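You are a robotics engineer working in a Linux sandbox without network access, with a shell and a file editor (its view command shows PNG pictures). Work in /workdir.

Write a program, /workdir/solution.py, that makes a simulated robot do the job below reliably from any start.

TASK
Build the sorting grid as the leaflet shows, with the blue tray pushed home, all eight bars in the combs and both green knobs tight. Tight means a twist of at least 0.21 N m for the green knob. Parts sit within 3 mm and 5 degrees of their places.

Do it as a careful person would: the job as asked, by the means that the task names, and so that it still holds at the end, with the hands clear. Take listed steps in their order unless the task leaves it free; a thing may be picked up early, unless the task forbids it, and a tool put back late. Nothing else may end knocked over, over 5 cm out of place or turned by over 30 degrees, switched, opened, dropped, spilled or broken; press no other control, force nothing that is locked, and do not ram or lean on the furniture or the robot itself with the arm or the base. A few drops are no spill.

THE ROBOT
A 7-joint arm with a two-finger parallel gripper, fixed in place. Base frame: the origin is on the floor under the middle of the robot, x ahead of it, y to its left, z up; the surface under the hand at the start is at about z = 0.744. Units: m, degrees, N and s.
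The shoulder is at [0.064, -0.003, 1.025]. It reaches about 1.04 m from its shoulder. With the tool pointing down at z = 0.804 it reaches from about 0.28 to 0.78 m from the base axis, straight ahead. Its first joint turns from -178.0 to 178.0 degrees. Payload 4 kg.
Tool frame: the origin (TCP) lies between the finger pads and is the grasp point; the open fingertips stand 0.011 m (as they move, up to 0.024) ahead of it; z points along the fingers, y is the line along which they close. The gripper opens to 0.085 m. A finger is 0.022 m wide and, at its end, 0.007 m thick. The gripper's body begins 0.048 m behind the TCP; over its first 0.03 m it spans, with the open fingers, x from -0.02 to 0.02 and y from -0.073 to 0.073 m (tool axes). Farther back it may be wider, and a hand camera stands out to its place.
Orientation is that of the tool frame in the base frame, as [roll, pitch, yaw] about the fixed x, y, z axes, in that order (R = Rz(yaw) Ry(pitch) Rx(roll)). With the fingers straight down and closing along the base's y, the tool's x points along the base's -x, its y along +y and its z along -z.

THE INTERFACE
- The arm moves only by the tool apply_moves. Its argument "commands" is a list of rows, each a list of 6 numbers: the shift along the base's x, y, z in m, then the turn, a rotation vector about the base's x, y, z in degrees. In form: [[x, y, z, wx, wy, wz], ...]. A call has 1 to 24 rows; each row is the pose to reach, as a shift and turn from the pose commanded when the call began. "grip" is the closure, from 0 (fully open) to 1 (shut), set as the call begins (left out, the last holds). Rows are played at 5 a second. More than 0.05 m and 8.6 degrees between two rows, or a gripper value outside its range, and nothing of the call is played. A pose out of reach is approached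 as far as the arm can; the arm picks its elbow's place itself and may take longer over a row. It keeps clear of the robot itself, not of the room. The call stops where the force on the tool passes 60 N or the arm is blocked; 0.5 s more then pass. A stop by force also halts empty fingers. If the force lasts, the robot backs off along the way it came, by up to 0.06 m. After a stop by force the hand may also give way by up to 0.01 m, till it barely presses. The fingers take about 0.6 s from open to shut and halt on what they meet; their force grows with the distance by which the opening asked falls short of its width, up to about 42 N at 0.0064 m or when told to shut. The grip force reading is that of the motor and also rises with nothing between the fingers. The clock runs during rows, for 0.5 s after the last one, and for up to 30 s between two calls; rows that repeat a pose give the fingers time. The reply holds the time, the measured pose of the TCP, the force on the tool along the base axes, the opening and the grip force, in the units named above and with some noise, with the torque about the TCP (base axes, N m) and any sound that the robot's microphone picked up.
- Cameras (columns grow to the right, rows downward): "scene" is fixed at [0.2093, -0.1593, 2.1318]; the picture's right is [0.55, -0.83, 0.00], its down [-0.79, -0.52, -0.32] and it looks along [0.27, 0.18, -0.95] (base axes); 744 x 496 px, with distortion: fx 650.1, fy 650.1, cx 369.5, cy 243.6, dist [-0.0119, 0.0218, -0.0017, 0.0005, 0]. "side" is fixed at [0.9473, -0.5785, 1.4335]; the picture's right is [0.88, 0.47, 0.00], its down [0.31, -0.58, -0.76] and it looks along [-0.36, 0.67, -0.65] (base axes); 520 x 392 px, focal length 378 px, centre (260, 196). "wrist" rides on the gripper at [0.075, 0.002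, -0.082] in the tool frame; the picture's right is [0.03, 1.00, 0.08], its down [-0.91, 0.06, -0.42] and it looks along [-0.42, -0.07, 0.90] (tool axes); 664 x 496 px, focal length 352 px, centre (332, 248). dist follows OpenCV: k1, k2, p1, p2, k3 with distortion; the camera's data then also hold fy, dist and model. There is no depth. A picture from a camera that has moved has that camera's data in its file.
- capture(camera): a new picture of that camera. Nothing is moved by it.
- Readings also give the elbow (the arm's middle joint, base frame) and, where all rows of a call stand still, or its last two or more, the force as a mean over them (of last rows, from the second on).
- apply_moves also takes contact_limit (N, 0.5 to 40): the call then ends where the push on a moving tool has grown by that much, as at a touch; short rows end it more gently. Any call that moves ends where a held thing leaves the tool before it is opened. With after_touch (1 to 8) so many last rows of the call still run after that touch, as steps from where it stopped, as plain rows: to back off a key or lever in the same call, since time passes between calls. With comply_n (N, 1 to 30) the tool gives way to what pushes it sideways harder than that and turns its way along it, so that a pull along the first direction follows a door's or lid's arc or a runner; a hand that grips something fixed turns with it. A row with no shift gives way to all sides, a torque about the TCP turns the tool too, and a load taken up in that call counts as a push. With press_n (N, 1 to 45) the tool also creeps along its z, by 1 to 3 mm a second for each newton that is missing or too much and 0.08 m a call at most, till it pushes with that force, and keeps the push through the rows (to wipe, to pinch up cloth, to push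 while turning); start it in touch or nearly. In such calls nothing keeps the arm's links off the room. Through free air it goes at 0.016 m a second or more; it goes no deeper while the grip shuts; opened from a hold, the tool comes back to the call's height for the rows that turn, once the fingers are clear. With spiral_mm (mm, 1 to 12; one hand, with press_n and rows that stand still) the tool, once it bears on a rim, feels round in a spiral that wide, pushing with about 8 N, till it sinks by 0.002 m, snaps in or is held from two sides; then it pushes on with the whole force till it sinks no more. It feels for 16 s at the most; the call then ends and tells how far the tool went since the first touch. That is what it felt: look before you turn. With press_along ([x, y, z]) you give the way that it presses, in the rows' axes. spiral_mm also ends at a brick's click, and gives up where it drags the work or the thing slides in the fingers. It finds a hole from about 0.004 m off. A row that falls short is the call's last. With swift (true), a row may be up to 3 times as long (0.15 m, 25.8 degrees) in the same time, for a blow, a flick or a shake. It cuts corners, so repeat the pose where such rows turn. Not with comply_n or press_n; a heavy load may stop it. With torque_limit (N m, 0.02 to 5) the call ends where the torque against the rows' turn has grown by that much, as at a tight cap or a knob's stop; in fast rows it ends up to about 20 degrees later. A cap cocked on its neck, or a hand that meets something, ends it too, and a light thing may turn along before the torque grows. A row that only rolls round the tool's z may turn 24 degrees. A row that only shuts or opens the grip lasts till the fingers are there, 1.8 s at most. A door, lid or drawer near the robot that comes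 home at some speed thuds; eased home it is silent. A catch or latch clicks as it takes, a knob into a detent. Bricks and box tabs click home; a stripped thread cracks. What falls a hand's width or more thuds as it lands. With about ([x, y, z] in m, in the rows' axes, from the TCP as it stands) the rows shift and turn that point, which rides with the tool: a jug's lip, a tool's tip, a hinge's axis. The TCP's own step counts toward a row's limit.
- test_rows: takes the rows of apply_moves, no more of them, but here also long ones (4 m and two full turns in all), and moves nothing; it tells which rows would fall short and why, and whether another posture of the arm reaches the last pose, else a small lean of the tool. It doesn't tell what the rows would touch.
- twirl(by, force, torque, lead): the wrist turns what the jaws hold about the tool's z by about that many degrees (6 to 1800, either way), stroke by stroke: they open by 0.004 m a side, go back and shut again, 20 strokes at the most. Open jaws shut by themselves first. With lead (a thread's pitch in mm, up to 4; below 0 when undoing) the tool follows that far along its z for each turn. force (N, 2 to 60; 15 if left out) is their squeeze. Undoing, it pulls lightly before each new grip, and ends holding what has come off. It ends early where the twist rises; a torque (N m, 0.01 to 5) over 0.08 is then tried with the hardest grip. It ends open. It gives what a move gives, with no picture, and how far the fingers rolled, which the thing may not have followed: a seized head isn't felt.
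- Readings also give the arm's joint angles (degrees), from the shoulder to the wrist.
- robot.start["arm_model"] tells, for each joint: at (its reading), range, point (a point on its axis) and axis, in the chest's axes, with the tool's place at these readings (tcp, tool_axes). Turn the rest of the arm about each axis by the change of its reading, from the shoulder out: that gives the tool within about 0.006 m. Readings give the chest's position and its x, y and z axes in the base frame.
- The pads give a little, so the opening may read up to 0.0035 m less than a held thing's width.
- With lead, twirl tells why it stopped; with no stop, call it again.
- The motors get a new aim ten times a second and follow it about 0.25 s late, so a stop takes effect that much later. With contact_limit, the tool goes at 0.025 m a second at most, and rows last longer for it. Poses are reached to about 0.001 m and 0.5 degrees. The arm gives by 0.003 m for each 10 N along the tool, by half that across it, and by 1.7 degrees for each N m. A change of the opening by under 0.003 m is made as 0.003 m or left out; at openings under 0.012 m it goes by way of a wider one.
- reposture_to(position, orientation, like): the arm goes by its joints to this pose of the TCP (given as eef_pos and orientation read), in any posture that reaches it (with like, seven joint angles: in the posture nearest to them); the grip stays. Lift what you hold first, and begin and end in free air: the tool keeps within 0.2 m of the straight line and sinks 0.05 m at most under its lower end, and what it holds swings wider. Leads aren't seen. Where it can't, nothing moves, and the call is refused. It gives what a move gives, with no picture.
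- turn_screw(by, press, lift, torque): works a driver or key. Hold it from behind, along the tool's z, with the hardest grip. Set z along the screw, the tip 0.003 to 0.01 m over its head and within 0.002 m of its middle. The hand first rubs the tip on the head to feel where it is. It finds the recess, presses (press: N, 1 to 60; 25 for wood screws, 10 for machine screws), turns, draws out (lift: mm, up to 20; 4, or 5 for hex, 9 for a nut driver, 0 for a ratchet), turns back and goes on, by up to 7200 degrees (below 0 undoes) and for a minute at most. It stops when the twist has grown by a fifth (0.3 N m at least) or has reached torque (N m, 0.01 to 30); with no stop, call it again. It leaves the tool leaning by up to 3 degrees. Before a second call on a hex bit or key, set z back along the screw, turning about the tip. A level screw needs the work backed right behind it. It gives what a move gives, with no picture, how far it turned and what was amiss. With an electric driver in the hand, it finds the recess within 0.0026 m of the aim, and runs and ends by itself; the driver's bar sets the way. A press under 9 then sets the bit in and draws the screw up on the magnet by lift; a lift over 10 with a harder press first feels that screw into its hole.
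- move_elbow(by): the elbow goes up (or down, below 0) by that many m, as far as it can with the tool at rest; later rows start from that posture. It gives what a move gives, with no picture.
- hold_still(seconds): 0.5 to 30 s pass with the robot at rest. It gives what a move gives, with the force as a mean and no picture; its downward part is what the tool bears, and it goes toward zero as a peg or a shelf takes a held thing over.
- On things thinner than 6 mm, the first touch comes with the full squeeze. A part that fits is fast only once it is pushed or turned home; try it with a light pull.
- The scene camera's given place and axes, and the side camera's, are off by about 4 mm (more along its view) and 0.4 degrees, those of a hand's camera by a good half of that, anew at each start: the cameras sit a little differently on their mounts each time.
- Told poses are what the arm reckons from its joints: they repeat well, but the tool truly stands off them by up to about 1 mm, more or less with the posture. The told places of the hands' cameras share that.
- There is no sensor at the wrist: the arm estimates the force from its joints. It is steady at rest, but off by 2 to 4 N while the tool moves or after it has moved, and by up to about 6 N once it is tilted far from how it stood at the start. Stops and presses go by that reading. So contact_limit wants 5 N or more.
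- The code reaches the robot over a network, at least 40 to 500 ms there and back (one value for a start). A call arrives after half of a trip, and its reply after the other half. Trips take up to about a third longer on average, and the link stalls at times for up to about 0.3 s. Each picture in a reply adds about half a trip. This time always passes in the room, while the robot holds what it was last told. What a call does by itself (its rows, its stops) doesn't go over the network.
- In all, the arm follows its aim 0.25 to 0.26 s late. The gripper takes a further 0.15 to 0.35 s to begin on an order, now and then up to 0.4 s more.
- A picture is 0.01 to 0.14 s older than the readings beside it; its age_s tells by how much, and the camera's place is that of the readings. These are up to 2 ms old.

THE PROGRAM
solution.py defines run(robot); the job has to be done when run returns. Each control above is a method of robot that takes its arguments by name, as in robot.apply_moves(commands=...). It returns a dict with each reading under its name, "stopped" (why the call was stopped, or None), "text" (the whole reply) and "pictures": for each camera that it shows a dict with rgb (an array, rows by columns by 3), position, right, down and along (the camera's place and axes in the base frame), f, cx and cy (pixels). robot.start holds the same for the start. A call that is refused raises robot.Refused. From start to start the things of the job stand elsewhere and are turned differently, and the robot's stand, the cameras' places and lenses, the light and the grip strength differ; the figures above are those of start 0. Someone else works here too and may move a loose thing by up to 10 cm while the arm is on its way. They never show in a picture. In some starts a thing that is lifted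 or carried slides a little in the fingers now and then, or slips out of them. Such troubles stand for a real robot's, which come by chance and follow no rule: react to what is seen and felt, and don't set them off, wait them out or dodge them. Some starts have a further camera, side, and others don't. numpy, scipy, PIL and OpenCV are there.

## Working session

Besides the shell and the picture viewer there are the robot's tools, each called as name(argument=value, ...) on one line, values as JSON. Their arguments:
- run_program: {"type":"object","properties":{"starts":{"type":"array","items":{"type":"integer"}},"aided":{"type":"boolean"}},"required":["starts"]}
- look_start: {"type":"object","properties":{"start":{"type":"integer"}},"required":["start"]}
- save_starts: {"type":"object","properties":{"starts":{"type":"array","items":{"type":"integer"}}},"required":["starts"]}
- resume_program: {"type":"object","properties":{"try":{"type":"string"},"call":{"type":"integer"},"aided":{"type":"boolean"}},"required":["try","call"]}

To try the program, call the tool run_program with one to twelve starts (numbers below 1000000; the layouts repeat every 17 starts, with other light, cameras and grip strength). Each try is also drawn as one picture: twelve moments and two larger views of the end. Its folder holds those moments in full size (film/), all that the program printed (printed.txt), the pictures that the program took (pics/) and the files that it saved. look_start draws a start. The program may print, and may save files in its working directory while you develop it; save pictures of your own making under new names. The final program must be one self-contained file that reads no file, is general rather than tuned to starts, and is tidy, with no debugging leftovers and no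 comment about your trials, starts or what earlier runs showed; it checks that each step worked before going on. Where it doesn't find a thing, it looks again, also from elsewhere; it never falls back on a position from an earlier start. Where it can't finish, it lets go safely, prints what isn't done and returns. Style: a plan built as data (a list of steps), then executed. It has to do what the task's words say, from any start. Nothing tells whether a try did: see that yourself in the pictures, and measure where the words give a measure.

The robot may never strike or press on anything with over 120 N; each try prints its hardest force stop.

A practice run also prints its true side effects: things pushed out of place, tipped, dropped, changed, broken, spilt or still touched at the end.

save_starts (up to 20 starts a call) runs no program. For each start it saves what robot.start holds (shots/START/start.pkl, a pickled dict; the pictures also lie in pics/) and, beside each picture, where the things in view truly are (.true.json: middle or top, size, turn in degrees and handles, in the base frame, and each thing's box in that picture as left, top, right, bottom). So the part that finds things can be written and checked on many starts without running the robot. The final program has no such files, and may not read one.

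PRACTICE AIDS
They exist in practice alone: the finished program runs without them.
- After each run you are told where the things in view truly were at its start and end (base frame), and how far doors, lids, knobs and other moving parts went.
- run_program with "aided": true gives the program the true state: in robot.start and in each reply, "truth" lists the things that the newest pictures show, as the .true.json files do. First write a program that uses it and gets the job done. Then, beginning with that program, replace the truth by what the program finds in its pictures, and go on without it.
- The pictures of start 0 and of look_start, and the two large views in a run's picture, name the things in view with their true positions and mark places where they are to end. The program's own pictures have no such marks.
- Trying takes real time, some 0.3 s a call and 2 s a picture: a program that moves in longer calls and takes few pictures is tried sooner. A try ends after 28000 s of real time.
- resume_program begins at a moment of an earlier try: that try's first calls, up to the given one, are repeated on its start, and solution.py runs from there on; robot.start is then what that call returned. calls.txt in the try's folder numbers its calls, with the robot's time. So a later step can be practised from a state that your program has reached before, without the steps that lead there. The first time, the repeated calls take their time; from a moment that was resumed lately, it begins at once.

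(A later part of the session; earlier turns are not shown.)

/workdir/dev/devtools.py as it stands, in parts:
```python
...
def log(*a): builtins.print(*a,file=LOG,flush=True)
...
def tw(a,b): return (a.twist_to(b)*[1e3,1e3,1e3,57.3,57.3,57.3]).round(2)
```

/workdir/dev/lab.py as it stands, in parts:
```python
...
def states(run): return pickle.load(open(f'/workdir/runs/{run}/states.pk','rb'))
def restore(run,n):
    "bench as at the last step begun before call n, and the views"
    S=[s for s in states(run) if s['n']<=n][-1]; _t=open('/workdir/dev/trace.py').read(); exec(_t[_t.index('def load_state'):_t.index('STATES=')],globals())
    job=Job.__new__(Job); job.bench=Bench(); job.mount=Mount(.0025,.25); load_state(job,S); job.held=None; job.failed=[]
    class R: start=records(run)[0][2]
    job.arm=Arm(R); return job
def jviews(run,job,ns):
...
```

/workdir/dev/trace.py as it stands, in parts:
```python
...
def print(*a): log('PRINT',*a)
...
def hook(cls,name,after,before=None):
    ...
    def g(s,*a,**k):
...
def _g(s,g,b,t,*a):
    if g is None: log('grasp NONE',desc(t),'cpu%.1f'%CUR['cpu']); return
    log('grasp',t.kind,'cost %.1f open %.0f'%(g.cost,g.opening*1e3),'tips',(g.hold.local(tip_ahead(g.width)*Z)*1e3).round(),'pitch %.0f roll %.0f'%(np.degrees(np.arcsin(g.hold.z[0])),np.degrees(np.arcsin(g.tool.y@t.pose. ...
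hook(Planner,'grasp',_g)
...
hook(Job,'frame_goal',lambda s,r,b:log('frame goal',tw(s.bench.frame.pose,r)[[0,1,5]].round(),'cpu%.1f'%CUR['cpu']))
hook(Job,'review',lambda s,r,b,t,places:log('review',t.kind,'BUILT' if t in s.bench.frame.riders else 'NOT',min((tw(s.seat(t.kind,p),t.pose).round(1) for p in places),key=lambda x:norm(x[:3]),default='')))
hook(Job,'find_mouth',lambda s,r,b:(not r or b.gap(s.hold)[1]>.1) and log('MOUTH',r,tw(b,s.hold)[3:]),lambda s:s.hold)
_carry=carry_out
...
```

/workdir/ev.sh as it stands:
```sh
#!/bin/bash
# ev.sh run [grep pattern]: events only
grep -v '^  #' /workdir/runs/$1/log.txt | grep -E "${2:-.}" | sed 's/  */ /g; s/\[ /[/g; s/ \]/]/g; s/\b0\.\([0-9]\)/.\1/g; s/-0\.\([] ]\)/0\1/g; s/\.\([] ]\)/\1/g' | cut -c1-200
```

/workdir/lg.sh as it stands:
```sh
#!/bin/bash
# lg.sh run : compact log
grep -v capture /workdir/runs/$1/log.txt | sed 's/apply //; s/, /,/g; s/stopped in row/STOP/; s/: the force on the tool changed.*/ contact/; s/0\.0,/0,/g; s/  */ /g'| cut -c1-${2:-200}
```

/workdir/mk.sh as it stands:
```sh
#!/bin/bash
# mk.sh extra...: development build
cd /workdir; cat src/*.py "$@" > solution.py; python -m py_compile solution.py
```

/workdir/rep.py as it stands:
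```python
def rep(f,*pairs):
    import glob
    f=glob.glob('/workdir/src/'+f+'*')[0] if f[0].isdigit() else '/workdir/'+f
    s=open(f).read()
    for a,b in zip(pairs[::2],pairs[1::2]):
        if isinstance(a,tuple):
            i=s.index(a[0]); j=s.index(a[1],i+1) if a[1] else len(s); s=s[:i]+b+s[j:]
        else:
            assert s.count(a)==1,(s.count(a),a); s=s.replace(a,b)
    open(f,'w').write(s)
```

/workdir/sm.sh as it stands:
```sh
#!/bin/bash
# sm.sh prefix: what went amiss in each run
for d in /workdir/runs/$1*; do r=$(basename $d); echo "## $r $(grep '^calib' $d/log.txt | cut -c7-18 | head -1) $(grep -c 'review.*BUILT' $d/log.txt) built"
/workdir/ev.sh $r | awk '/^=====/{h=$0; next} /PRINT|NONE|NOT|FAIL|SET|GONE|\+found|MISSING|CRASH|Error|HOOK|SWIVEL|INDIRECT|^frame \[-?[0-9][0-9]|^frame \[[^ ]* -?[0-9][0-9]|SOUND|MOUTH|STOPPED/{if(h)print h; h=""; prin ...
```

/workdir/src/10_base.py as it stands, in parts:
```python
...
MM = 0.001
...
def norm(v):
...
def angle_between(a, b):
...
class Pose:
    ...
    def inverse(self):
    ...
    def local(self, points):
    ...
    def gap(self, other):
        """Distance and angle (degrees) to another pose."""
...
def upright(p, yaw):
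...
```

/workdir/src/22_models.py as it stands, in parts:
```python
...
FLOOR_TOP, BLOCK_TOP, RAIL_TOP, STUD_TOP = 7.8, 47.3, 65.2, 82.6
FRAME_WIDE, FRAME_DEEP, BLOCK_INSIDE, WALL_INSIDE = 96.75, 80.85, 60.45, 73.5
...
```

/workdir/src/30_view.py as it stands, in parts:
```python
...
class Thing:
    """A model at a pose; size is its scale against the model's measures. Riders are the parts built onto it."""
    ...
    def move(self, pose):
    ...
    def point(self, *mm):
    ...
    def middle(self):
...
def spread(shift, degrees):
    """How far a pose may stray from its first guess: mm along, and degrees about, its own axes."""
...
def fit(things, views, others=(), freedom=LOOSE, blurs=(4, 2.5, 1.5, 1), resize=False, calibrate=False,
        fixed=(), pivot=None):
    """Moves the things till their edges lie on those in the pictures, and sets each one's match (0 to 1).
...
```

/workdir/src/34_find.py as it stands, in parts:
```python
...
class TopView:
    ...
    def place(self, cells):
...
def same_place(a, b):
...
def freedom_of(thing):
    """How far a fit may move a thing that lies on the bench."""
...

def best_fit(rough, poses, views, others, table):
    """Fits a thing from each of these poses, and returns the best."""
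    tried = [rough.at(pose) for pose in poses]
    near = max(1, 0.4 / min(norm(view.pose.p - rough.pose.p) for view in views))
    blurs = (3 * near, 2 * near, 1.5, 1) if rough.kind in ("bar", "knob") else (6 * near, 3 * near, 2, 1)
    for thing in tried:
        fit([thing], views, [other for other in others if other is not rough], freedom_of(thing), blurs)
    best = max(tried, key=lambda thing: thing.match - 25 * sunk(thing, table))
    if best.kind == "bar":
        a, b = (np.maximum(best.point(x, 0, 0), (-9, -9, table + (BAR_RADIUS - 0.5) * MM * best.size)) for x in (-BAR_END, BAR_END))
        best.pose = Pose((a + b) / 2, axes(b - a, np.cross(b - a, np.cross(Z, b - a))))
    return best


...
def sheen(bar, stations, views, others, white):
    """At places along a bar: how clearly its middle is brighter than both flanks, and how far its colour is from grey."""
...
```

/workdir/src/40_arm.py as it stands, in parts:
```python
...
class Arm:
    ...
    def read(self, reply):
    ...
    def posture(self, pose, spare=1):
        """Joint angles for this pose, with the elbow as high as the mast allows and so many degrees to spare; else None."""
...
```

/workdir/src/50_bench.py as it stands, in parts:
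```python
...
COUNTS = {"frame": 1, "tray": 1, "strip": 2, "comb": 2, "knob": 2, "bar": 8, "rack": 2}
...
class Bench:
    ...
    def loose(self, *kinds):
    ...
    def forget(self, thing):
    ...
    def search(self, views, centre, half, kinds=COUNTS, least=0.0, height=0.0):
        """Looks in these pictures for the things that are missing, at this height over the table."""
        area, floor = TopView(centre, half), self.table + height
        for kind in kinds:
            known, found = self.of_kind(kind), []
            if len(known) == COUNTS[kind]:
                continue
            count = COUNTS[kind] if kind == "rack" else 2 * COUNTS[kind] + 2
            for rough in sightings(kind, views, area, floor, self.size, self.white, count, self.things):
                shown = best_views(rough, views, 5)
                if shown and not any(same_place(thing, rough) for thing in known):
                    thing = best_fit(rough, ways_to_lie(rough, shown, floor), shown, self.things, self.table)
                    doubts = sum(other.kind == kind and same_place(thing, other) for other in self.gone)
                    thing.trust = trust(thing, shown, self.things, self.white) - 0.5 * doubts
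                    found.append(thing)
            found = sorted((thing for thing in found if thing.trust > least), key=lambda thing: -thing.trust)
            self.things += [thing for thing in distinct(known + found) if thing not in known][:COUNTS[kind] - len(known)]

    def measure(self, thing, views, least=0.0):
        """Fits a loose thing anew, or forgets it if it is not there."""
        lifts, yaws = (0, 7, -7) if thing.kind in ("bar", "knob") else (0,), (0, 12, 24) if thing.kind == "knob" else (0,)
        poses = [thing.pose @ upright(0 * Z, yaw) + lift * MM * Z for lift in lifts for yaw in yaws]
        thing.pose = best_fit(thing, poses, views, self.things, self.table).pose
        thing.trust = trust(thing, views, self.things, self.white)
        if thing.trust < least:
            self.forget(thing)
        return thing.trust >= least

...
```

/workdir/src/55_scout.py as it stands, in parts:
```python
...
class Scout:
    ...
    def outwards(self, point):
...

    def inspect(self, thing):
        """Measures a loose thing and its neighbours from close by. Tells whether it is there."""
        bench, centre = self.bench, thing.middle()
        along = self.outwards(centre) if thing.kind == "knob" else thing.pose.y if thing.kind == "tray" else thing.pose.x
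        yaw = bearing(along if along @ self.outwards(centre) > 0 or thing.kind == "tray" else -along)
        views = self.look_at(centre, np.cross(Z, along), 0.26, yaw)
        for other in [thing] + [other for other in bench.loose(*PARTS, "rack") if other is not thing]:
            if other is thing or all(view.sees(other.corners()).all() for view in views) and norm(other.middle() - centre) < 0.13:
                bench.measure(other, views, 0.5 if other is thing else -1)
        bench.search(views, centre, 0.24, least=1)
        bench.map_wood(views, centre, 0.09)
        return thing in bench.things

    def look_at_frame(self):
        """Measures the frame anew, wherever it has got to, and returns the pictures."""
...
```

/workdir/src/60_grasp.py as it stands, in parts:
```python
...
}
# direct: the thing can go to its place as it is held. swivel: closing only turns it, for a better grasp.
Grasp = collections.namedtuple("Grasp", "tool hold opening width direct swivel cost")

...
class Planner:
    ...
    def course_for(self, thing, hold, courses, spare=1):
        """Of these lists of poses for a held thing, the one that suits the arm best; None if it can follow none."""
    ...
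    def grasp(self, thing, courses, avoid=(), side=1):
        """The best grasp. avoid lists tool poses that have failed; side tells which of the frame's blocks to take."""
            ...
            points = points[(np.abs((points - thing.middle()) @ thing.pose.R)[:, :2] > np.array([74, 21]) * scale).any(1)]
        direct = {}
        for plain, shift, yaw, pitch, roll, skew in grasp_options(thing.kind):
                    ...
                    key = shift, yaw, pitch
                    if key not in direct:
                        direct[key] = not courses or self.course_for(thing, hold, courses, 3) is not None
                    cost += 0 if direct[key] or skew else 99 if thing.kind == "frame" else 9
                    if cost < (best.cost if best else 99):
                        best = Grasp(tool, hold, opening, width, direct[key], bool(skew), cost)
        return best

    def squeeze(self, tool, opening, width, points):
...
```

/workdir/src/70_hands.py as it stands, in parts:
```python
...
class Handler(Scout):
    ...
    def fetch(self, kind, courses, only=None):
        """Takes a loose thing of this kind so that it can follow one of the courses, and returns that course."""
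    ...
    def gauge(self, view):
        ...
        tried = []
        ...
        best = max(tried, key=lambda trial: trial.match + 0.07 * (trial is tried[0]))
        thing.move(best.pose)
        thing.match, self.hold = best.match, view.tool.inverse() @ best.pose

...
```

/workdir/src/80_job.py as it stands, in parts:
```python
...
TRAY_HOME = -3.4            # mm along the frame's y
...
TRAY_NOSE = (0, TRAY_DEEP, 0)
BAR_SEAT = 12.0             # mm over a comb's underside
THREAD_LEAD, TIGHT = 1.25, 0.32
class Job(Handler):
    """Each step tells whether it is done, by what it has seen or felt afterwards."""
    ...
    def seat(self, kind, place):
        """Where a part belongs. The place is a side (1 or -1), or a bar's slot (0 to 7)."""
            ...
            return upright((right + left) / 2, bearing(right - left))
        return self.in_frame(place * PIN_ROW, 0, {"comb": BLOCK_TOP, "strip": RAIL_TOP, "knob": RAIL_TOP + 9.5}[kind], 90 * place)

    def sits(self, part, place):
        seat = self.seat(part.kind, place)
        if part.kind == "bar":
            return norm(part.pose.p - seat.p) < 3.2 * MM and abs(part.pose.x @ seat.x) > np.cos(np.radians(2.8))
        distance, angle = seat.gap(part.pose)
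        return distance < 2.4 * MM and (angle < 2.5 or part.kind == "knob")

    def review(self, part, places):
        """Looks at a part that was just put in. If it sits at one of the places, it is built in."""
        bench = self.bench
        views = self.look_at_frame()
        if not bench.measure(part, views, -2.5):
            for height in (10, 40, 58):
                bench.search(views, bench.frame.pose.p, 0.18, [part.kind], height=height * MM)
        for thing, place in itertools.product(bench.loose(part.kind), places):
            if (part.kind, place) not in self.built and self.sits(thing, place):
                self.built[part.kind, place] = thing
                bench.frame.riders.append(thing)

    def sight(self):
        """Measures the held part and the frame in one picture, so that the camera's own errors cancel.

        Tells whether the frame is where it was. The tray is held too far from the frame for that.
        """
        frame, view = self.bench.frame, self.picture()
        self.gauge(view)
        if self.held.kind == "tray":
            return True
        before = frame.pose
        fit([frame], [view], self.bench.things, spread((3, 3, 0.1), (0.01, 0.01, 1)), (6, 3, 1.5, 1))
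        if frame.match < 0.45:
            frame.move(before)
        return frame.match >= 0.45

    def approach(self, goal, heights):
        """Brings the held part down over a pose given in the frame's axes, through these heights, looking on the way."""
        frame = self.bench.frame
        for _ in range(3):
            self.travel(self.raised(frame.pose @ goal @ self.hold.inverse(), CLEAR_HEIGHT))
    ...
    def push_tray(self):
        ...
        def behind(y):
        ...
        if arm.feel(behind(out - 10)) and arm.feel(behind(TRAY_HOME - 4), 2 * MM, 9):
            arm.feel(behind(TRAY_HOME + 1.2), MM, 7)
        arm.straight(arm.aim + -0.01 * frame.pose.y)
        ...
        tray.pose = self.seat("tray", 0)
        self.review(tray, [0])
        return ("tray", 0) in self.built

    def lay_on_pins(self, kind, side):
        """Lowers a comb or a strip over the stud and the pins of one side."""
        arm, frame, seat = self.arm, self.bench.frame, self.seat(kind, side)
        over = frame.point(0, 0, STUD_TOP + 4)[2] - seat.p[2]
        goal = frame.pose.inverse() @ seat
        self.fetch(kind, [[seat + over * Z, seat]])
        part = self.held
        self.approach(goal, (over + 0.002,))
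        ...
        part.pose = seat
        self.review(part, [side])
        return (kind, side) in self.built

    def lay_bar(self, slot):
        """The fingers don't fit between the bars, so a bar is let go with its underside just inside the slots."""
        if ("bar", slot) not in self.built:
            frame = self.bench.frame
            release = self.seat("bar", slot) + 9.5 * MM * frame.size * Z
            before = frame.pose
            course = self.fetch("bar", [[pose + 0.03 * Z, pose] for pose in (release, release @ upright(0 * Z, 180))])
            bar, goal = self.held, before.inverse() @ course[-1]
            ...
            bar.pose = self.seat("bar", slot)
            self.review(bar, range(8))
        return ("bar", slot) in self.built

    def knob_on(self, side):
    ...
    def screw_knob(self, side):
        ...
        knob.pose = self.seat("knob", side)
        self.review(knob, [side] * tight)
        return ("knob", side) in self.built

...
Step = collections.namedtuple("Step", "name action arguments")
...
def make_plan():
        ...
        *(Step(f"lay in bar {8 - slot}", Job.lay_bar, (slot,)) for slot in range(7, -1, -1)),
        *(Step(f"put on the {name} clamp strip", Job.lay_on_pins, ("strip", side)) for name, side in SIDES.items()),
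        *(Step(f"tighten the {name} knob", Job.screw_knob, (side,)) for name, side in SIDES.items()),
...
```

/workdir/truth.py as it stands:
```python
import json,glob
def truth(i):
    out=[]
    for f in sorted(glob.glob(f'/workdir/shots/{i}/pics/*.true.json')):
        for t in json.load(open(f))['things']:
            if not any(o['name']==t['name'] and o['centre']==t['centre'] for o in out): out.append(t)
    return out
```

```bash
cd /workdir && ./sm.sh 017; ./ev.sh 017_start5 | sed -n '/push the tray/,$p' | head -8; ./lg.sh 017_start5 | sed -n '/push the tray/,$p' | head -12;  ./lg.sh 017_start4 420 | sed -n '/right knob/,/left knob/p' | tail -32
```

```text
## 017_start0 size 0.9466  15 built
===== slide the tray into the frame #59 t127/125
MOUTH True [1.4 0 0]
===== put on the left comb #148 t285/269
review comb NOT [.3 -.2 1.6 -2.5 -.6 0]
===== lay in bar 5 #320 t575/521
grasp bar cost 21.8 open 27 tips [35 0 2] pitch 35 roll 0 SWIVEL -20 r .85 cpu1.3
pick FAILED
===== put on the left clamp strip #472 t817/727
STOPPED 485 stopped in row 5: the held thing left the tool; the commanded pose is now the measured one
PRINT Trouble: the strip slipped out of the fingers
+found strip(678,-93,15.4|125)t4.5 err[-.3 .5 .2]
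===== take the hand away #583 t1242/1337
PRINT The sorting grid is built.
## 017_start4 size 1.0542  15 built
===== slide the tray into the frame #58 t132/127
MOUTH True [1.4 0 0]
===== push the tray home #138 t308/277
review tray NOT [-.2 2.2 1.1 -1 1.3 -.2]
review tray NOT [-.1 1.5 2.2 1.2 1.6 -.1]
===== put on the left comb #215 t462/398
STOPPED 230 stopped in row 5: the held thing left the tool; the commanded pose is now the measured one
PRINT Trouble: the comb slipped out of the fingers
+found comb(263,250,7.5|-45)t4.7 err[-.8 .5 .7]
===== take the hand away #612 t1464/1529
PRINT The sorting grid is built.
## 017_start5 size 1.0669  0 built
===== push the tray home #94 t208/196
review tray NOT [-1.1 0 2.7 1.7 -1.5 .8]
review tray NOT [-1.4 -.2 2.2 1.6 -.8 .6]
review tray NOT [-1.3 -.1 2.6 1.8 -1.2 .7]
review tray NOT [-1.1 -.1 2.5 1.9 -1.6 .7]
PRINT Not done: push the tray home; put on the right comb; put on the left comb; lay in bar 1; lay in bar 2; l
## 017_start6 size 0.9598  15 built
===== find the parts #1 t0/1
survey t6.6 s6.1 s6.0 c5.9 c4.8 k7.2 k7.0 b5.7 b5.3 b5.3 b4.8 b4.8 b4.6 b3.5 r3.8 r2.8 MISSING
===== slide the tray into the frame #59 t128/125
STOPPED 98 stopped in row 4: the held thing left the tool; the commanded pose is now the measured one
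PRINT Trouble: the tray slipped out of the fingers
+found tray(299,-289,.7|15)t5.5 err[0 .5 0]
STOPPED 127 stopped in row 4: the held thing left the tool; the commanded pose is now the measured one
PRINT Trouble: the tray slipped out of the fingers
+found tray(299,-294,.9|15)t5.1 err[.3 .3 -.2]
===== push the tray home #178 t389/345
review tray NOT [1.9 -.1 1.7 1.7 -1.6 -.5]
===== lay in bar 4 #349 t690/597
+found bar(331,-696,20.6|150)t1.3 err[-1.2 16.9 -11.8] tilt9
===== lay in bar 7 #431 t822/705
measure bar(324,-707,17.1|149)t-1.9 GONE [.1 12.4 -3.5 -.1 -5.8 -1.3] err[-2.3 4.5 -8.1] tilt9
===== lay in bar 8 #463 t878/755
+found bar(601,-569,9.7|176)t1.5 err[-.9 -.4 .2] tilt9
===== tighten the left knob #592 t1248/1186
grasp knob cost 10.0 open 43 tips [-1 0 9] pitch -7 roll 0 INDIRECT r .21 cpu0.6
SET ASIDE
===== take the hand away #649 t1491/1504
PRINT The sorting grid is built.
===== push the tray home #94 t208/196
frame [.2 .1 -.1 0] m0.71 err[.6 .6 -.4]
measure tray(516,-95,11.3|-95)t4.0 ok [-.9 .2 2.6 1.7 -1.5 .8] err[.7 1.8 -1.8]
review tray NOT [-1.1 0 2.7 1.7 -1.5 .8]
frame [-.1 -.1 -.1 0] m0.72 err[.7 .6 -.3]
frame [-.1 0 0 0] m0.71 err[.8 .6 -.3]
measure tray(516,-94,10.6|-95)t3.9 ok [-1.5 -.1 2.1 1.6 -.8 .6] err[1.1 2.1 -1.1]
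review tray NOT [-1.4 -.2 2.2 1.6 -.8 .6]
===== push the tray home #94 t208/196
 # 95 (3,[0,0,0,0,0,0.0]) {'grip': 0.965} t210/197 [551.2 -93.9 958.6] F [-2.2 0.2 0.3] w2.7 
 # 96 (10,[-190.5,13.7,-74.1,-1.7,-16.7,0.0]) t213/199 [360.3 -80.3 884.4] F [ 0.1 -1.4 -0.8] w2.7 
 # 97 (4,[0,0,-62.7,-0,0,-0.0]) t215/200 [360.3 -80.2 821.3] F [-1.5 0.9 -1.2] w2.7 
 # 98 (8,[0,0,-35.0,-0,0,-0.0]) {'contact_limit': 6} t217/202 [360.5 -80.2 786.1] F [-2. 0.2 -0.1] w2.7 
 # 99 (16,[30.1,-3.0,0,0,0,0.0]) {'contact_limit': 9} t221/205 [390.6 -82.9 786.4] F [-0.9 -1.7 -0.7] w3.4 
 # 100 (6,[5.5,-0.5,0,0,0,0.0]) {'contact_limit': 7} t223/208 [395.3 -83.2 786.7] F [-4.3 -1.2 1.2] w3.4 
 # 101 (1,[-10,1.0,-0,0,0,0.0]) t224/209 [386.6 -83.2 786.9] F [-2. 0.3 1.5] w3.4 
 # 102 (3,[0,0,60,0,0,0.0]) t226/210 [386.3 -82.3 846.8] F [-1.5 0.5 0.9] w3.4 
 # 103 (3,[0,0,0,0,0,0.0]) {'grip': 0.412} t228/211 [386.5 -82.4 846.4] F [-1.7 0.5 1.2] w50.5 
 # 104 (9,[48.7,0.2,90,-2.7,-27.3,0.2]) t230/212 [435.4 -82.2 936.9] F [-0.7 -1.3 1.4] w50.5 
 # 106 (13,[115.9,-11.6,22.1,4.4,44.0,0.0]) t234/215 [550.4 -93.7 958.4] F [-3.3 -1.4 -0.3] w50.5 
 # 557 (3,[0,0,0,0,0,0.0]) {'grip': 1.0} t1050/895 [231.3 353.9 779. ] F [-1. -0. 0.6] w31.3 
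 # 558 (5,[0,0,12.0,0,0,0.0]) t1051/897 [231.4 353.9 791.2] F [-0.3 0.4 -0.5] w31.3 
 # 559 (4,[0,0,38.0,0,0,0.0]) t1053/898 [231.7 354.1 829.8] F [-0.5 1.4 -0.4] w31.3 
gauge knob [-0.4 -0.2 -0.2 -0.3 0.4 0.1] m0.71 err[0.6 1.1 1.8]
 # 561 (20,[441.7,-147.4,58.8,0.4,-0.3,-54.7]) t1058/904 [672.7 206.7 887.7] F [-0.2 1.8 0.6] w31.3 
gauge knob [-0.2 -0. 0.1 -0.4 0.6 0.1] m0.62 err[0.4 0.4 2.4] tilt1
sight frame [ 0.1 -0.2 -0.2 0.2] m0.58 err[-0.1 0.4 -1.6]
 # 563 (5,[-0.2,-0.2,-21.9,0.3,-0.7,0.1]) {'contact_limit': 6} t1060/906 [672.9 206.8 865.8] F [-0.2 2.2 0.3] w31.3 
gauge knob [ 0.3 0.1 0. 0.4 -0.6 0.1] m0.60 err[-0.1 0.3 1.9] tilt1
sight frame [-0.1 -0.2 0. 0.1] m0.58 err[-0.1 0.5 -1.6]
 # 565 (1,[0,0.1,-0,-0.3,0.6,0.0]) {'contact_limit': 6} t1062/909 [673. 206.8 866.2] F [-0.1 2.6 0.2] w31.3 
 # 566 (1,[0,0.1,-2.0,0,0,0.0]) {'contact_limit': 6} t1062/910 [672.5 206.7 863.8] F [0.1 2.7 0.3] w31.3 
 # 567 (7,[0,-0,-9.5,0,0,0.0]) {'contact_limit': 6} t1065/914 [672.1 206.3 858.7] F [0.2 1.2 0.8] w31.3 STOP 7 contact
 # 568 twirl {'by': 360,'force': 15,'torque': 0.32,'lead': 1.25} t1088/962 [673.2 206.8 857.7] F [0.4 1.6 0.1] w46.1 [ 32 58 37 54 -32 76 -158] {'fingers rolled': 360,'strokes': 3}
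 # text [-0.32,0.03,-0.04]
 # 569 (3,[0,0,0,0,0,0.0]) {'grip': 0.43} t1089/963 [673.2 206.8 857.7] F [0. 1.9 0.1] w48.8 
 # 570 (2,[-0.3,-0.1,-6.4,-0.2,0.6,0.1]) {'contact_limit': 6} t1090/963 [673.1 206.7 851.2] F [0.4 2.2 1.1] w48.8 
 # 571 twirl {'by': 720,'force': 15,'torque': 0.32,'lead': 1.25} t1150/1063 [673.2 206.7 849.7] F [-1.2 0.8 0. ] w45.6 [ 31 58 33 53 -29 76 -160] {'fingers rolled': 720,'strokes': 5}
 # text [-0.06,-0.1,-0.08]
 # 572 (1,[-0.3,-0,1.6,-0.3,-0.3,0.0]) {'contact_limit': 6} t1151/1064 [673. 206.8 850.7] F [-0.9 0.8 0.3] w45.6 
 # 573 twirl {'by': 720,'force': 15,'torque': 0.32,'lead': 1.25} t1213/1166 [671.7 206. 849. ] F [ 0.7 1.6 -0.8] w45.6 [ 31 58 33 54 -28 74 -160] {'fingers rolled': 720,'strokes': 5}
 # text [-0.24,0.14,-0.08]
 # 574 (1,[1.2,0.7,2.3,-0.2,0,-0.0]) {'contact_limit': 6} t1214/1167 [673.2 206.7 851.2] F [ 0.2 1.3 -1.2] w45.6 
 # 575 twirl {'by': 720,'force': 15,'torque': 0.32,'lead': 1.25} t1240/1211 [673.2 206.9 851.7] F [ 1.2 1. -0.4] w46.1 [ 24 56 15 53 -13 73 -83] the twist at the wrist rose to the torque asked for {'fingers rolled': 143.0,'strokes': 3}
 # text [-0.17,0.26,-0.12]
 # 576 (5,[0,0,40,0,0,0.0]) t1242/1212 [673.1 206.9 891.7] F [ 0.2 1.6 -0.6] w46.1 
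 # 577 (11,[-116.5,47.1,57.9,12.0,-17.1,1.0]) t1245/1214 [556.4 253.8 949.6] F [ 1.1 1.4 -0.9] w46.1 
 # 579 (11,[44.0,70.4,-3.0,-25.9,16.1,-2.8]) t1248/1216 [600.9 324.8 946.5] F [-1.2 1.2 0.1] w46.1 
frame [ 0. 1. 0. -0.2] m0.72 err[-0.1 -0.5 -1.6]
measure knob(673,207,79.6|48)t4.8 ok [ 0.5 0.1 0.9 -0. 0. -0.7] err[-0.2 0. 0.7]
review knob BUILT [-0.2 0.1 0.8 -0. 0. -0.4]
===== tighten the left knob #580 t1248/1217
```

```bash
cd /workdir; for r in 0 4; do ./lg.sh 017_start$r 130 | sed -n '/^grasp tray/,/^MOUTH/p' | tail -n +6| cut -c1-125; done; for r in 0 4 6; do ./lg.sh 017_start$r 130 | grep -B3 '^STOPPED' | grep -v STOPPED; done
```

```text
 # 69 (4,[0,0,-63.8,-0,0,0.0]) t150/139 [560. 23.8 819.4] F [-0.1 -0.9 0.8] w28.7 
 # 71 (6,[-0.1,0,-26.2,0,0,0.0]) {'contact_limit': 6} t152/141 [560.2 23.7 792.9] F [ 0.8 -0.1 0.4] w28.7 
 # 72 (7,[0,0,-14.0,0,0,0.0]) {'contact_limit': 6} t154/142 [560.4 23.7 778.9] F [ 0.1 -1.1 2.2] w28.7 
 # 73 (3,[0,0,0,0,0,0.0]) {'grip': 1.0} t156/144 [560.4 23.7 779.1] F [ 0.2 -1.1 2.4] w15.2 
 # 75 (5,[0,0,12.0,0,0,0.0]) t158/146 [560.2 23.7 791.4] F [ 0.2 0.5 -3. ] w15.2 
 # 76 (4,[0,0,38.0,0,0,0.0]) t159/147 [559.9 23.9 829.3] F [ 0.7 0.8 -1.8] w15.2 
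gauge tray [-0. 0.4 -1. -0.4 -0. -0. ] m0.64 err[0. 0.5 1.4]
 # 78 (21,[-131.8,9.2,63.8,1.3,0.2,-97.5]) t164/153 [428.3 33.2 892.9] F [ 1.6 -1.2 -2.3] w15.2 
 # 79 repos t166/155 [428. 32.9 892.4] F [ 0.6 -1.1 -0.8] w15.2 [ 7 20 2 114 -1 46 -146] 
gauge tray [ 0. -0.2 -1.7 -1.4 -0. -0. ] m0.60 err[-0.1 0.6 2.2] tilt1
sight frame [0. 0. 0. 0.] m0.81 err[ 0.3 -0.3 -1.4]
 # 81 (16,[-0.5,-0.4,-75.8,0.8,-1.1,0.0]) {'contact_limit': 6} t170/159 [427.9 32.9 817. ] F [0.9 0. 0.4] w15.2 
gauge tray [-0. -0. 0.2 0.1 -0. -0. ] m0.55 err[-0.2 0.2 1.7] tilt2
sight frame [0. 0. 0. 0.] m0.81 err[ 0.3 -0.3 -1.4]
 # 83 (6,[0.1,0,-26.1,-0,0.1,0.0]) {'contact_limit': 6} t172/162 [427.7 32.5 790.7] F [ 0.6 -0.2 0.4] w15.2 
gauge tray [-0.1 -0.1 -0.4 -0.4 -0. -0. ] m0.50 err[0.4 0. 2.3] tilt2
sight frame [0. 0. 0. 0.] m0.81 err[ 0.3 -0.3 -1.4]
 # 85 (2,[2.9,2.2,-4.2,0.2,-0.3,0.0]) t173/163 [430.9 34.6 786.6] F [-1.4 0.4 0.9] w15.2 
 # 86 (2,[2.7,2.7,0,0,0,0.0]) {'contact_limit': 6} t174/165 [433.1 37.8 786.6] F [-0.7 -0.7 0.2] w15.2 
 # 87 (7,[12.6,10,0,0,0,0.0]) {'contact_limit': 6} t176/167 [436.9 41.3 786.4] F [ 0.2 -1.3 -0.3] w15.2 STOP 6 contact
 # 88 (2,[-6.0,-6.2,0.4,-0.3,0.6,0.2]) t177/168 [431.1 34.4 786.9] F [ 1.8 0.7 -1.3] w15.2 
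 # 89 (2,[2.7,2.8,-0.2,0,0,0.0]) {'contact_limit': 6} t178/169 [433.8 37.5 787.3] F [ 0.2 -0.4 -1.4] w15.2 
 # 90 (7,[12.7,10,0.1,0,0,0.0]) {'contact_limit': 6} t180/170 [437.7 40.5 787.1] F [ 0.6 -1.6 -1. ] w15.2 STOP 5 contact
 # 91 (2,[-7.0,-5.6,-0.3,0.9,-1.1,0.2]) t181/171 [431.1 34.8 786.6] F [ 1.3 2.4 -1.2] w15.2 
 # 92 (2,[3.7,1.4,0,0,0,0.0]) {'contact_limit': 6} t182/172 [435.3 36. 787.2] F [-0.8 0.7 -1.1] w15.2 
 # 93 (7,[12.3,9.9,0,0,0,0.0]) {'contact_limit': 6} t183/174 [438. 39.7 787.1] F [-1. -0.6 -0.9] w15.2 STOP 6 contact
 # 94 (2,[-7.0,-4.5,-0.2,-1.5,1.5,-0.2]) t184/176 [431.6 35.1 786.4] F [ 2.6 0.8 -1. ] w15.2 
 # 95 (2,[3.3,1.8,-0.2,0,0,0.0]) {'contact_limit': 6} t185/177 [434.7 36.8 786.1] F [-0.1 0.8 -0.4] w15.2 
 # 96 (7,[12.7,9.9,0,0,0,0.0]) {'contact_limit': 6} t187/179 [447.2 46.8 785.9] F [-0.1 -0.8 -0.7] w15.2 
MOUTH True [ 1.4 -0. -0. ]
 # 102 (4,[0,0,-64.0,0,-0,-0.0]) t247/214 [529. 44.6 815.4] F [-0.3 1.4 0.5] w30.8 
 # 104 (6,[-0.9,1.5,-26.1,-0,0,0.0]) {'contact_limit': 6} t250/215 [528.4 46.6 789.3] F [-0.6 1.5 -0.3] w30.8 
 # 105 (7,[0.1,0.1,-14.0,0,0,0.0]) {'contact_limit': 6} t252/216 [528.1 46.3 775.3] F [0.7 1.1 0.3] w30.8 
 # 106 (3,[0,0,0,0,0,0.0]) {'grip': 1.0} t253/218 [528.2 46.3 775.6] F [0.8 1.1 0.6] w16.8 
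 # 108 (5,[0,0,12.0,0,0,0.0]) t255/221 [528.9 46.1 788. ] F [ 1.6 0.2 -0.9] w16.8 
 # 109 (4,[0,0,38.0,0,0,0.0]) t257/223 [528.3 45.9 826.1] F [ 1.1 1. -1.6] w16.8 
gauge tray [-0. -0.3 -0.2 -0.2 -0. -0. ] m0.71 err[-0.1 0.4 2.1]
 # 111 (18,[-104.7,13.7,64.4,0.8,0.6,-80.1]) t262/229 [423.9 60.3 889.9] F [ 0.2 2.3 -0.3] w16.8 
gauge tray [-0. -0.2 -1.7 -1.4 -0. 0. ] m0.65 err[-0.6 -0.5 2.5] tilt1
sight frame [0. 0. 0. 0.] m0.65 err[-0.1 -1. -2. ]
 # 113 (15,[-0.4,-0.5,-74.7,1.0,-0.9,-0.0]) {'contact_limit': 6} t266/235 [423.1 59.4 815. ] F [ 0.8 1.1 -0.4] w16.8 
gauge tray [ 0. -0.2 0.3 -0. -0. 0. ] m0.63 err[ 0. -0.3 2.5] tilt2
sight frame [0. 0. 0. 0.] m0.65 err[-0.1 -1. -2. ]
 # 115 (6,[0.1,0.1,-26.3,0,0,-0.0]) {'contact_limit': 6} t268/238 [423.2 59.3 788.2] F [ 1.3 1.7 -1.7] w16.8 
gauge tray [ 0. 0.1 0.2 0.1 -0. -0. ] m0.59 err[ 0.1 -0.1 2. ] tilt2
sight frame [0. 0. 0. 0.] m0.65 err[-0.1 -1. -2. ]
 # 117 (2,[2.8,3.1,-3.6,-0.1,0.1,0.0]) t270/240 [426.1 62.8 785.6] F [-0.2 1.1 -2. ] w16.8 
 # 118 (2,[3.3,2.7,-0.2,0,0,0.0]) {'contact_limit': 6} t271/242 [429.8 66. 784.6] F [-0.4 0.7 -1.9] w16.8 
 # 119 (8,[11.8,13.5,0,0,0,0.0]) {'contact_limit': 6} t273/244 [433.3 70.8 784.9] F [-1.5 -0.1 -1.9] w16.8 STOP 6 contact
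 # 120 (3,[-7.0,-7.8,0.3,-0.7,0.4,-0.2]) t274/246 [427.3 62.6 785.3] F [-0.2 1.8 -1.8] w16.8 
 # 121 (2,[1.4,3.7,-0.8,0,0,0.0]) {'contact_limit': 6} t275/247 [428.1 65.7 784.7] F [-0.1 0.8 -1.8] w16.8 
 # 122 (8,[11.9,14.0,0.3,0,0,0.0]) {'contact_limit': 6} t277/249 [432.4 70.9 784.6] F [-0.3 0.8 -1.8] w16.8 STOP 6 contact
 # 123 (3,[-6.3,-8.1,0.5,1.1,-0.9,0.2]) t278/251 [426. 63. 785.8] F [ 0.7 1.7 -1.5] w16.8 
 # 124 (2,[2.1,3.7,-0.3,0,0,0.0]) {'contact_limit': 6} t279/252 [427.7 67.1 785.4] F [ 0.6 1.2 -1. ] w16.8 
 # 125 (8,[12.1,13.2,0.3,0,0,0.0]) {'contact_limit': 6} t281/254 [432.8 71.3 785.3] F [ 0.3 0.9 -1.3] w16.8 STOP 6 contact
 # 126 (3,[-6.5,-8.2,-0.1,-1.4,1.5,0.0]) t283/256 [426.1 63.6 785.5] F [ 0.1 1.9 -0.9] w16.8 
 # 127 (2,[2.6,3.5,0.5,0,0,0.0]) {'contact_limit': 6} t284/257 [428.3 66.7 785.2] F [-0.1 1.1 -0.1] w16.8 
 # 128 (8,[11.9,13.5,-0,0,0,0.0]) {'contact_limit': 6} t286/260 [440.2 80.4 785.3] F [-0.6 0.5 -1.1] w16.8 
MOUTH True [ 1.4 0. -0. ]
 # 483 (7,[0,0,-14.0,0,0,0.0]) {'contact_limit': 6} t837/739 [671.8 -96.9 784.9] F [ 0.5 -1.2 0.6] w50.2 
 # 484 (3,[0,0,0,0,0,0.0]) {'grip': 1.0} t839/741 [672.1 -97.2 785.3] F [ 1. -0.7 0.4] w35.3 
 # 485 (5,[0,0,12.0,0,0,0.0]) t840/742 [671.9 -97.4 797. ] F [-0.2 -0.4 -1.1] w19.1 STOP 5: the held thing left the tool; the comm
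 # 228 (4,[0,0,38.0,0,0,0.0]) t486/414 [268.4 254.5 824.3] F [ 1.3 0.9 -1. ] w38.8 
gauge comb [ 0.3 -0. -0.6 0.1 -0.2 0. ] m0.75 err[-0.3 -0.6 -0. ]
 # 230 (18,[274.4,67.6,57.1,0.2,-0.4,-87.6]) t488/416 [290.7 265.4 883.4] F [0.3 0. 0.1] w0.0 STOP 5: the held thing left the tool
 # 96 (4,[0,0,38.0,0,0,0.0]) t217/192 [ 298.1 -358.9 830.6] F [-0.7 -0.5 -2.1] w15.2 
gauge tray [ 0.1 0.2 -0.2 -0.1 -0. -0.1] m0.76 err[0.9 0.1 0. ]
 # 98 (21,[-60.3,98.1,63.5,-0,-0.5,-90.0]) t219/195 [ 297.1 -355.5 894.7] F [ 1.1 -2. -0.7] w0.0 STOP 4: the held thing left the t
--
 # 124 (3,[0,0,0,0,0,0.0]) {'grip': 1.0} t281/251 [ 322.5 -374.2 780.3] F [-0.2 0. 1.1] w15.2 
 # 126 (5,[0,0,12.0,0,0,0.0]) t283/254 [ 322.4 -374.1 792. ] F [-1. 1.5 -2.7] w15.2 
 # 127 (4,[0,0,38.0,0,0,0.0]) t284/255 [ 322.2 -373.7 830.5] F [ 0.6 0. -2.3] w0.0 STOP 4: the held thing left the tool; the comma
```

```bash
cd /workdir && cat > /tmp/t.py <<'E'
exec(open('/workdir/dev/lab.py').read())
for run in ('017_start0','017_start4','017_start6','016_start2','016_start3'):
    F=[];E=[]
    for S in states(run):
        if 'bar' not in S['step'] and 'right clamp' not in S['step']: continue
        job=restore(run,S['n']); V=jviews(run,job,list(range(S['n']-5,S['n']+1)))[-2:]
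        for k in range(8):
            b=Thing('bar',job.seat('bar',k),job.bench.size)
            r=np.array([sheen(b,np.linspace(-55,55,23),[v],(),job.bench.white) for v in V])
            (F if ('bar',k) in job.built else E).append((r[:,0].min(),r[:,1].max()))
    F=np.array(F);E=np.array(E); print(run,'filled',F.min(0),F.max(0),'empty',E.min(0),E.max(0))
E
python /tmp/t.py
```

```text
017_start0 filled [0.92 0.03] [0.95 0.08] empty [0.07 0.7 ] [0.19 1.6 ]
017_start4 filled [0.93 0.08] [0.94 0.11] empty [0.04 0.77] [0.15 1.78]
017_start6 filled [0.9  0.04] [0.95 0.1 ] empty [0.04 0.88] [0.14 1.8 ]
016_start2 filled [0.94 0.03] [0.95 0.06] empty [0.04 0.87] [0.14 1.51]
016_start3 filled [0.92 0.02] [0.95 0.05] empty [0.1  0.76] [0.22 1.77]
```

```bash
cd /workdir && python - <<'E'
from rep import rep
rep('70','''        thing.move(best.pose)
''','''        moved, turned = (best.pose @ thing.pose.inverse() @ pads).gap(pads)
        if thing.kind == "tray" and moved < 1.5 * MM and turned < 2:        # so little of it shows that this tells nothing
            return
        thing.move(best.pose)
''')
rep('60','''                    if key not in direct:
                        direct[key] = not courses or self.course_for(thing, hold, courses, 3) is not None
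                    cost += 0 if direct[key] or skew else 99 if thing.kind == "frame" else 9
                    if cost < (best.cost if best else 99):
                        best = Grasp(tool, hold, opening, width, direct[key], bool(skew), cost)
        return best
''','''                    if key not in onward:
                        onward[key] = self.onward_cost(thing, hold, courses)
                    cost += 0 if skew else onward[key]
                    if cost < (best.cost if best else 99):
                        best = Grasp(tool, hold, opening, width, bool(skew), cost)
        return best

    def onward_cost(self, thing, hold, courses):
        """High if the thing would have to be put down and taken anew; lowest if the camera ends facing outwards."""
        if not courses:
            return 0
        course = self.course_for(thing, hold, courses, 3)
        if course is None:
            return 99 if thing.kind == "frame" else 10
        return abs(self.arm.posture(course[-1] @ hold.inverse())[6]) / (60 if thing.kind == "tray" else 200)
''','direct = {}','onward = {}','# direct: the thing can go to its place as it is held. swivel: closing only turns it, for a better grasp.','# swivel: closing the fingers only turns the thing, for a better grasp afterwards.','width direct swivel','width swivel')
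rep('50','def measure(self, thing, views, least=0.0):','def measure(self, thing, views, least=0.0, freedom=None):','poses, views, self.things, self.table).pose','poses, views, self.things, self.table, freedom).pose','if len(known) == COUNTS[kind]:','if len(known) >= COUNTS[kind]:')
rep('34','def best_fit(rough, poses, views, others, table):','def best_fit(rough, poses, views, others, table, freedom=None):','''    for thing in tried:
        fit([thing], views, [other for other in others if other is not rough], freedom_of(thing), blurs)''','''    freedom = freedom_of(rough) if freedom is None else freedom
    for thing in tried:
        fit([thing], views, [other for other in others if other is not rough], freedom, blurs)''')
rep('80','{"comb": BLOCK_TOP, "strip": RAIL_TOP, "knob": RAIL_TOP + 9.5}[kind]','SEAT_HEIGHTS[kind]','BAR_SEAT = ','SEAT_HEIGHTS = {"comb": 48.0, "strip": 65.9, "knob": 75.3}\nBAR_SEAT = ',
('    def sits','    def sight'),'''    def sits(self, part, place):
        seat = self.seat(part.kind, place)
        along = angle_between(part.pose.x, seat.x)
        if part.kind == "bar":
            return norm(part.pose.p - seat.p) < 3.2 * MM and min(along, 180 - along) < 2.8
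        return norm(part.pose.p - seat.p) < 2.7 * MM and (part.kind == "knob" or along < 2.5 and angle_between(part.pose.z, Z) < 4.5)

    def build_in(self, part, place):
        self.built[part.kind, place] = part
        self.bench.frame.riders.append(part)

    def review(self, part, place):
        """Looks at a part that was just put in. Tells whether it sits at its place."""
        bench = self.bench
        before = bench.frame.pose
        views = self.look_at_frame()
        part.pose = bench.frame.pose @ before.inverse() @ part.pose
        if not bench.measure(part, views, -2.5, spread((0.5, 10, 0.1), (0.01, 0.01, 0.3)) if part.kind == "tray" else None):
            self.search_frame(part.kind, views)
        return part in bench.things and self.sits(part, place)

    def count_bars(self):
        """Goes by the last pictures of the frame: does steel show all along a slot, or the tray under it?"""
        bench, views = self.bench, self.frame_views[1]
        for slot in range(8):
            bar = Thing("bar", self.seat("bar", slot), bench.size)
            streaks, tints = zip(*(sheen(bar, np.linspace(-55, 55, 23), [view], (), bench.white) for view in views))
            if ("bar", slot) in self.built:
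                if min(tints) > 0.55:
                    bench.frame.riders.remove(self.built["bar", slot])
                    bench.forget(self.built.pop(("bar", slot)))
            elif min(streaks) > 0.7 and max(tints) < 0.35:
                twins = [other for other in bench.loose("bar") if same_place(bar, other)]
                bench.things = [thing for thing in bench.things if thing not in twins] + [bar]
                if bench.measure(bar, views, -9) and self.sits(bar, slot):
                    self.build_in(bar, slot)

''','''        self.review(tray, [0])
        return ("tray", 0) in self.built
''','''        if self.review(tray, 0):
            self.build_in(tray, 0)
        return ("tray", 0) in self.built
''','behind(TRAY_HOME + 1.2)','behind(TRAY_HOME + 2)','''        self.review(part, [side])
''','''        if self.review(part, side):
            self.build_in(part, side)
''','''        self.fetch(kind, [[seat + over * Z, seat]])
''','''        self.fetch(kind, [[seat + over * Z, seat]], self.astray(kind))
''','''        over = frame.point(0, 0, STUD_TOP + 4)[2] - seat.p[2]
        goal = frame.pose.inverse() @ seat
''','''        part = self.astray(kind)
        if part and self.review(part, side):
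            self.build_in(part, side)
            return True
        over = frame.point(0, 0, STUD_TOP + 4)[2] - seat.p[2]
        goal = frame.pose.inverse() @ seat
''','(release, release @ upright(0 * Z, 180))])','(release, release @ upright(0 * Z, 180))], self.astray("bar"))',
'''            self.review(bar, range(8))
        return ("bar", slot) in self.built
''','''            self.review(bar, slot)
            self.count_bars()
        return ("bar", slot) in self.built

    def check_bars(self):
        return all(map(self.lay_bar, range(8)))
''','''        if ("bar", slot) not in self.built:
            frame =''','''        self.count_bars()
        if ("bar", slot) not in self.built:
            frame =''','''        self.review(knob, [side] * tight)
''','''        if self.review(knob, side) and tight:
            self.build_in(knob, side)
''','''    def lay_on_pins''','''    def astray(self, kind):
        """A loose part of this kind that lies on or in the frame, if any."""
        frame = self.bench.frame
        inside = np.array([FRAME_WIDE, FRAME_DEEP]) * MM * frame.size
        return next((part for part in self.bench.loose(kind) if (np.abs(frame.pose.local(part.middle())[:2]) < inside).all()), None)

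    def lay_on_pins''','''        *(Step(f"put on the {name} clamp''','''        Step("check that no slot is empty", Job.check_bars, ()),
        *(Step(f"put on the {name} clamp''')
rep('55','''            views = self.look_at_frame()
            for height in (10, 40, 58):
                bench.search(views, bench.frame.pose.p, 0.18, [kind], height=height * MM)
''','''            self.search_frame(kind, self.look_at_frame())
''','''    def inspect(''','''    def search_frame(self, kind, views):
        for height in (10, 40, 58):
            self.bench.search(views, self.bench.frame.pose.p, 0.18, [kind], height=height * MM)

    def inspect(''')
rep('dev/trace.py',"'' if g.direct else 'INDIRECT'","'INDIRECT' if s.onward_cost(t,g.hold,a[0])>9 else ''",
("hook(Job,'review'","hook(Job,'find_mouth'"),"hook(Job,'review',lambda s,r,b,t,p:log('review',t.kind,'ok' if r else 'NOT',tw(s.seat(t.kind,p),t.pose).round(1)))\nhook(Job,'build_in',lambda s,r,b,t,p:log('BUILT',t.kind,p))\n")
E
sed -i "s/'review.\*BUILT'/'^BUILT'/" sm.sh; ./mk.sh dev/devtools.py dev/trace.py
```

```text
(no output)
```

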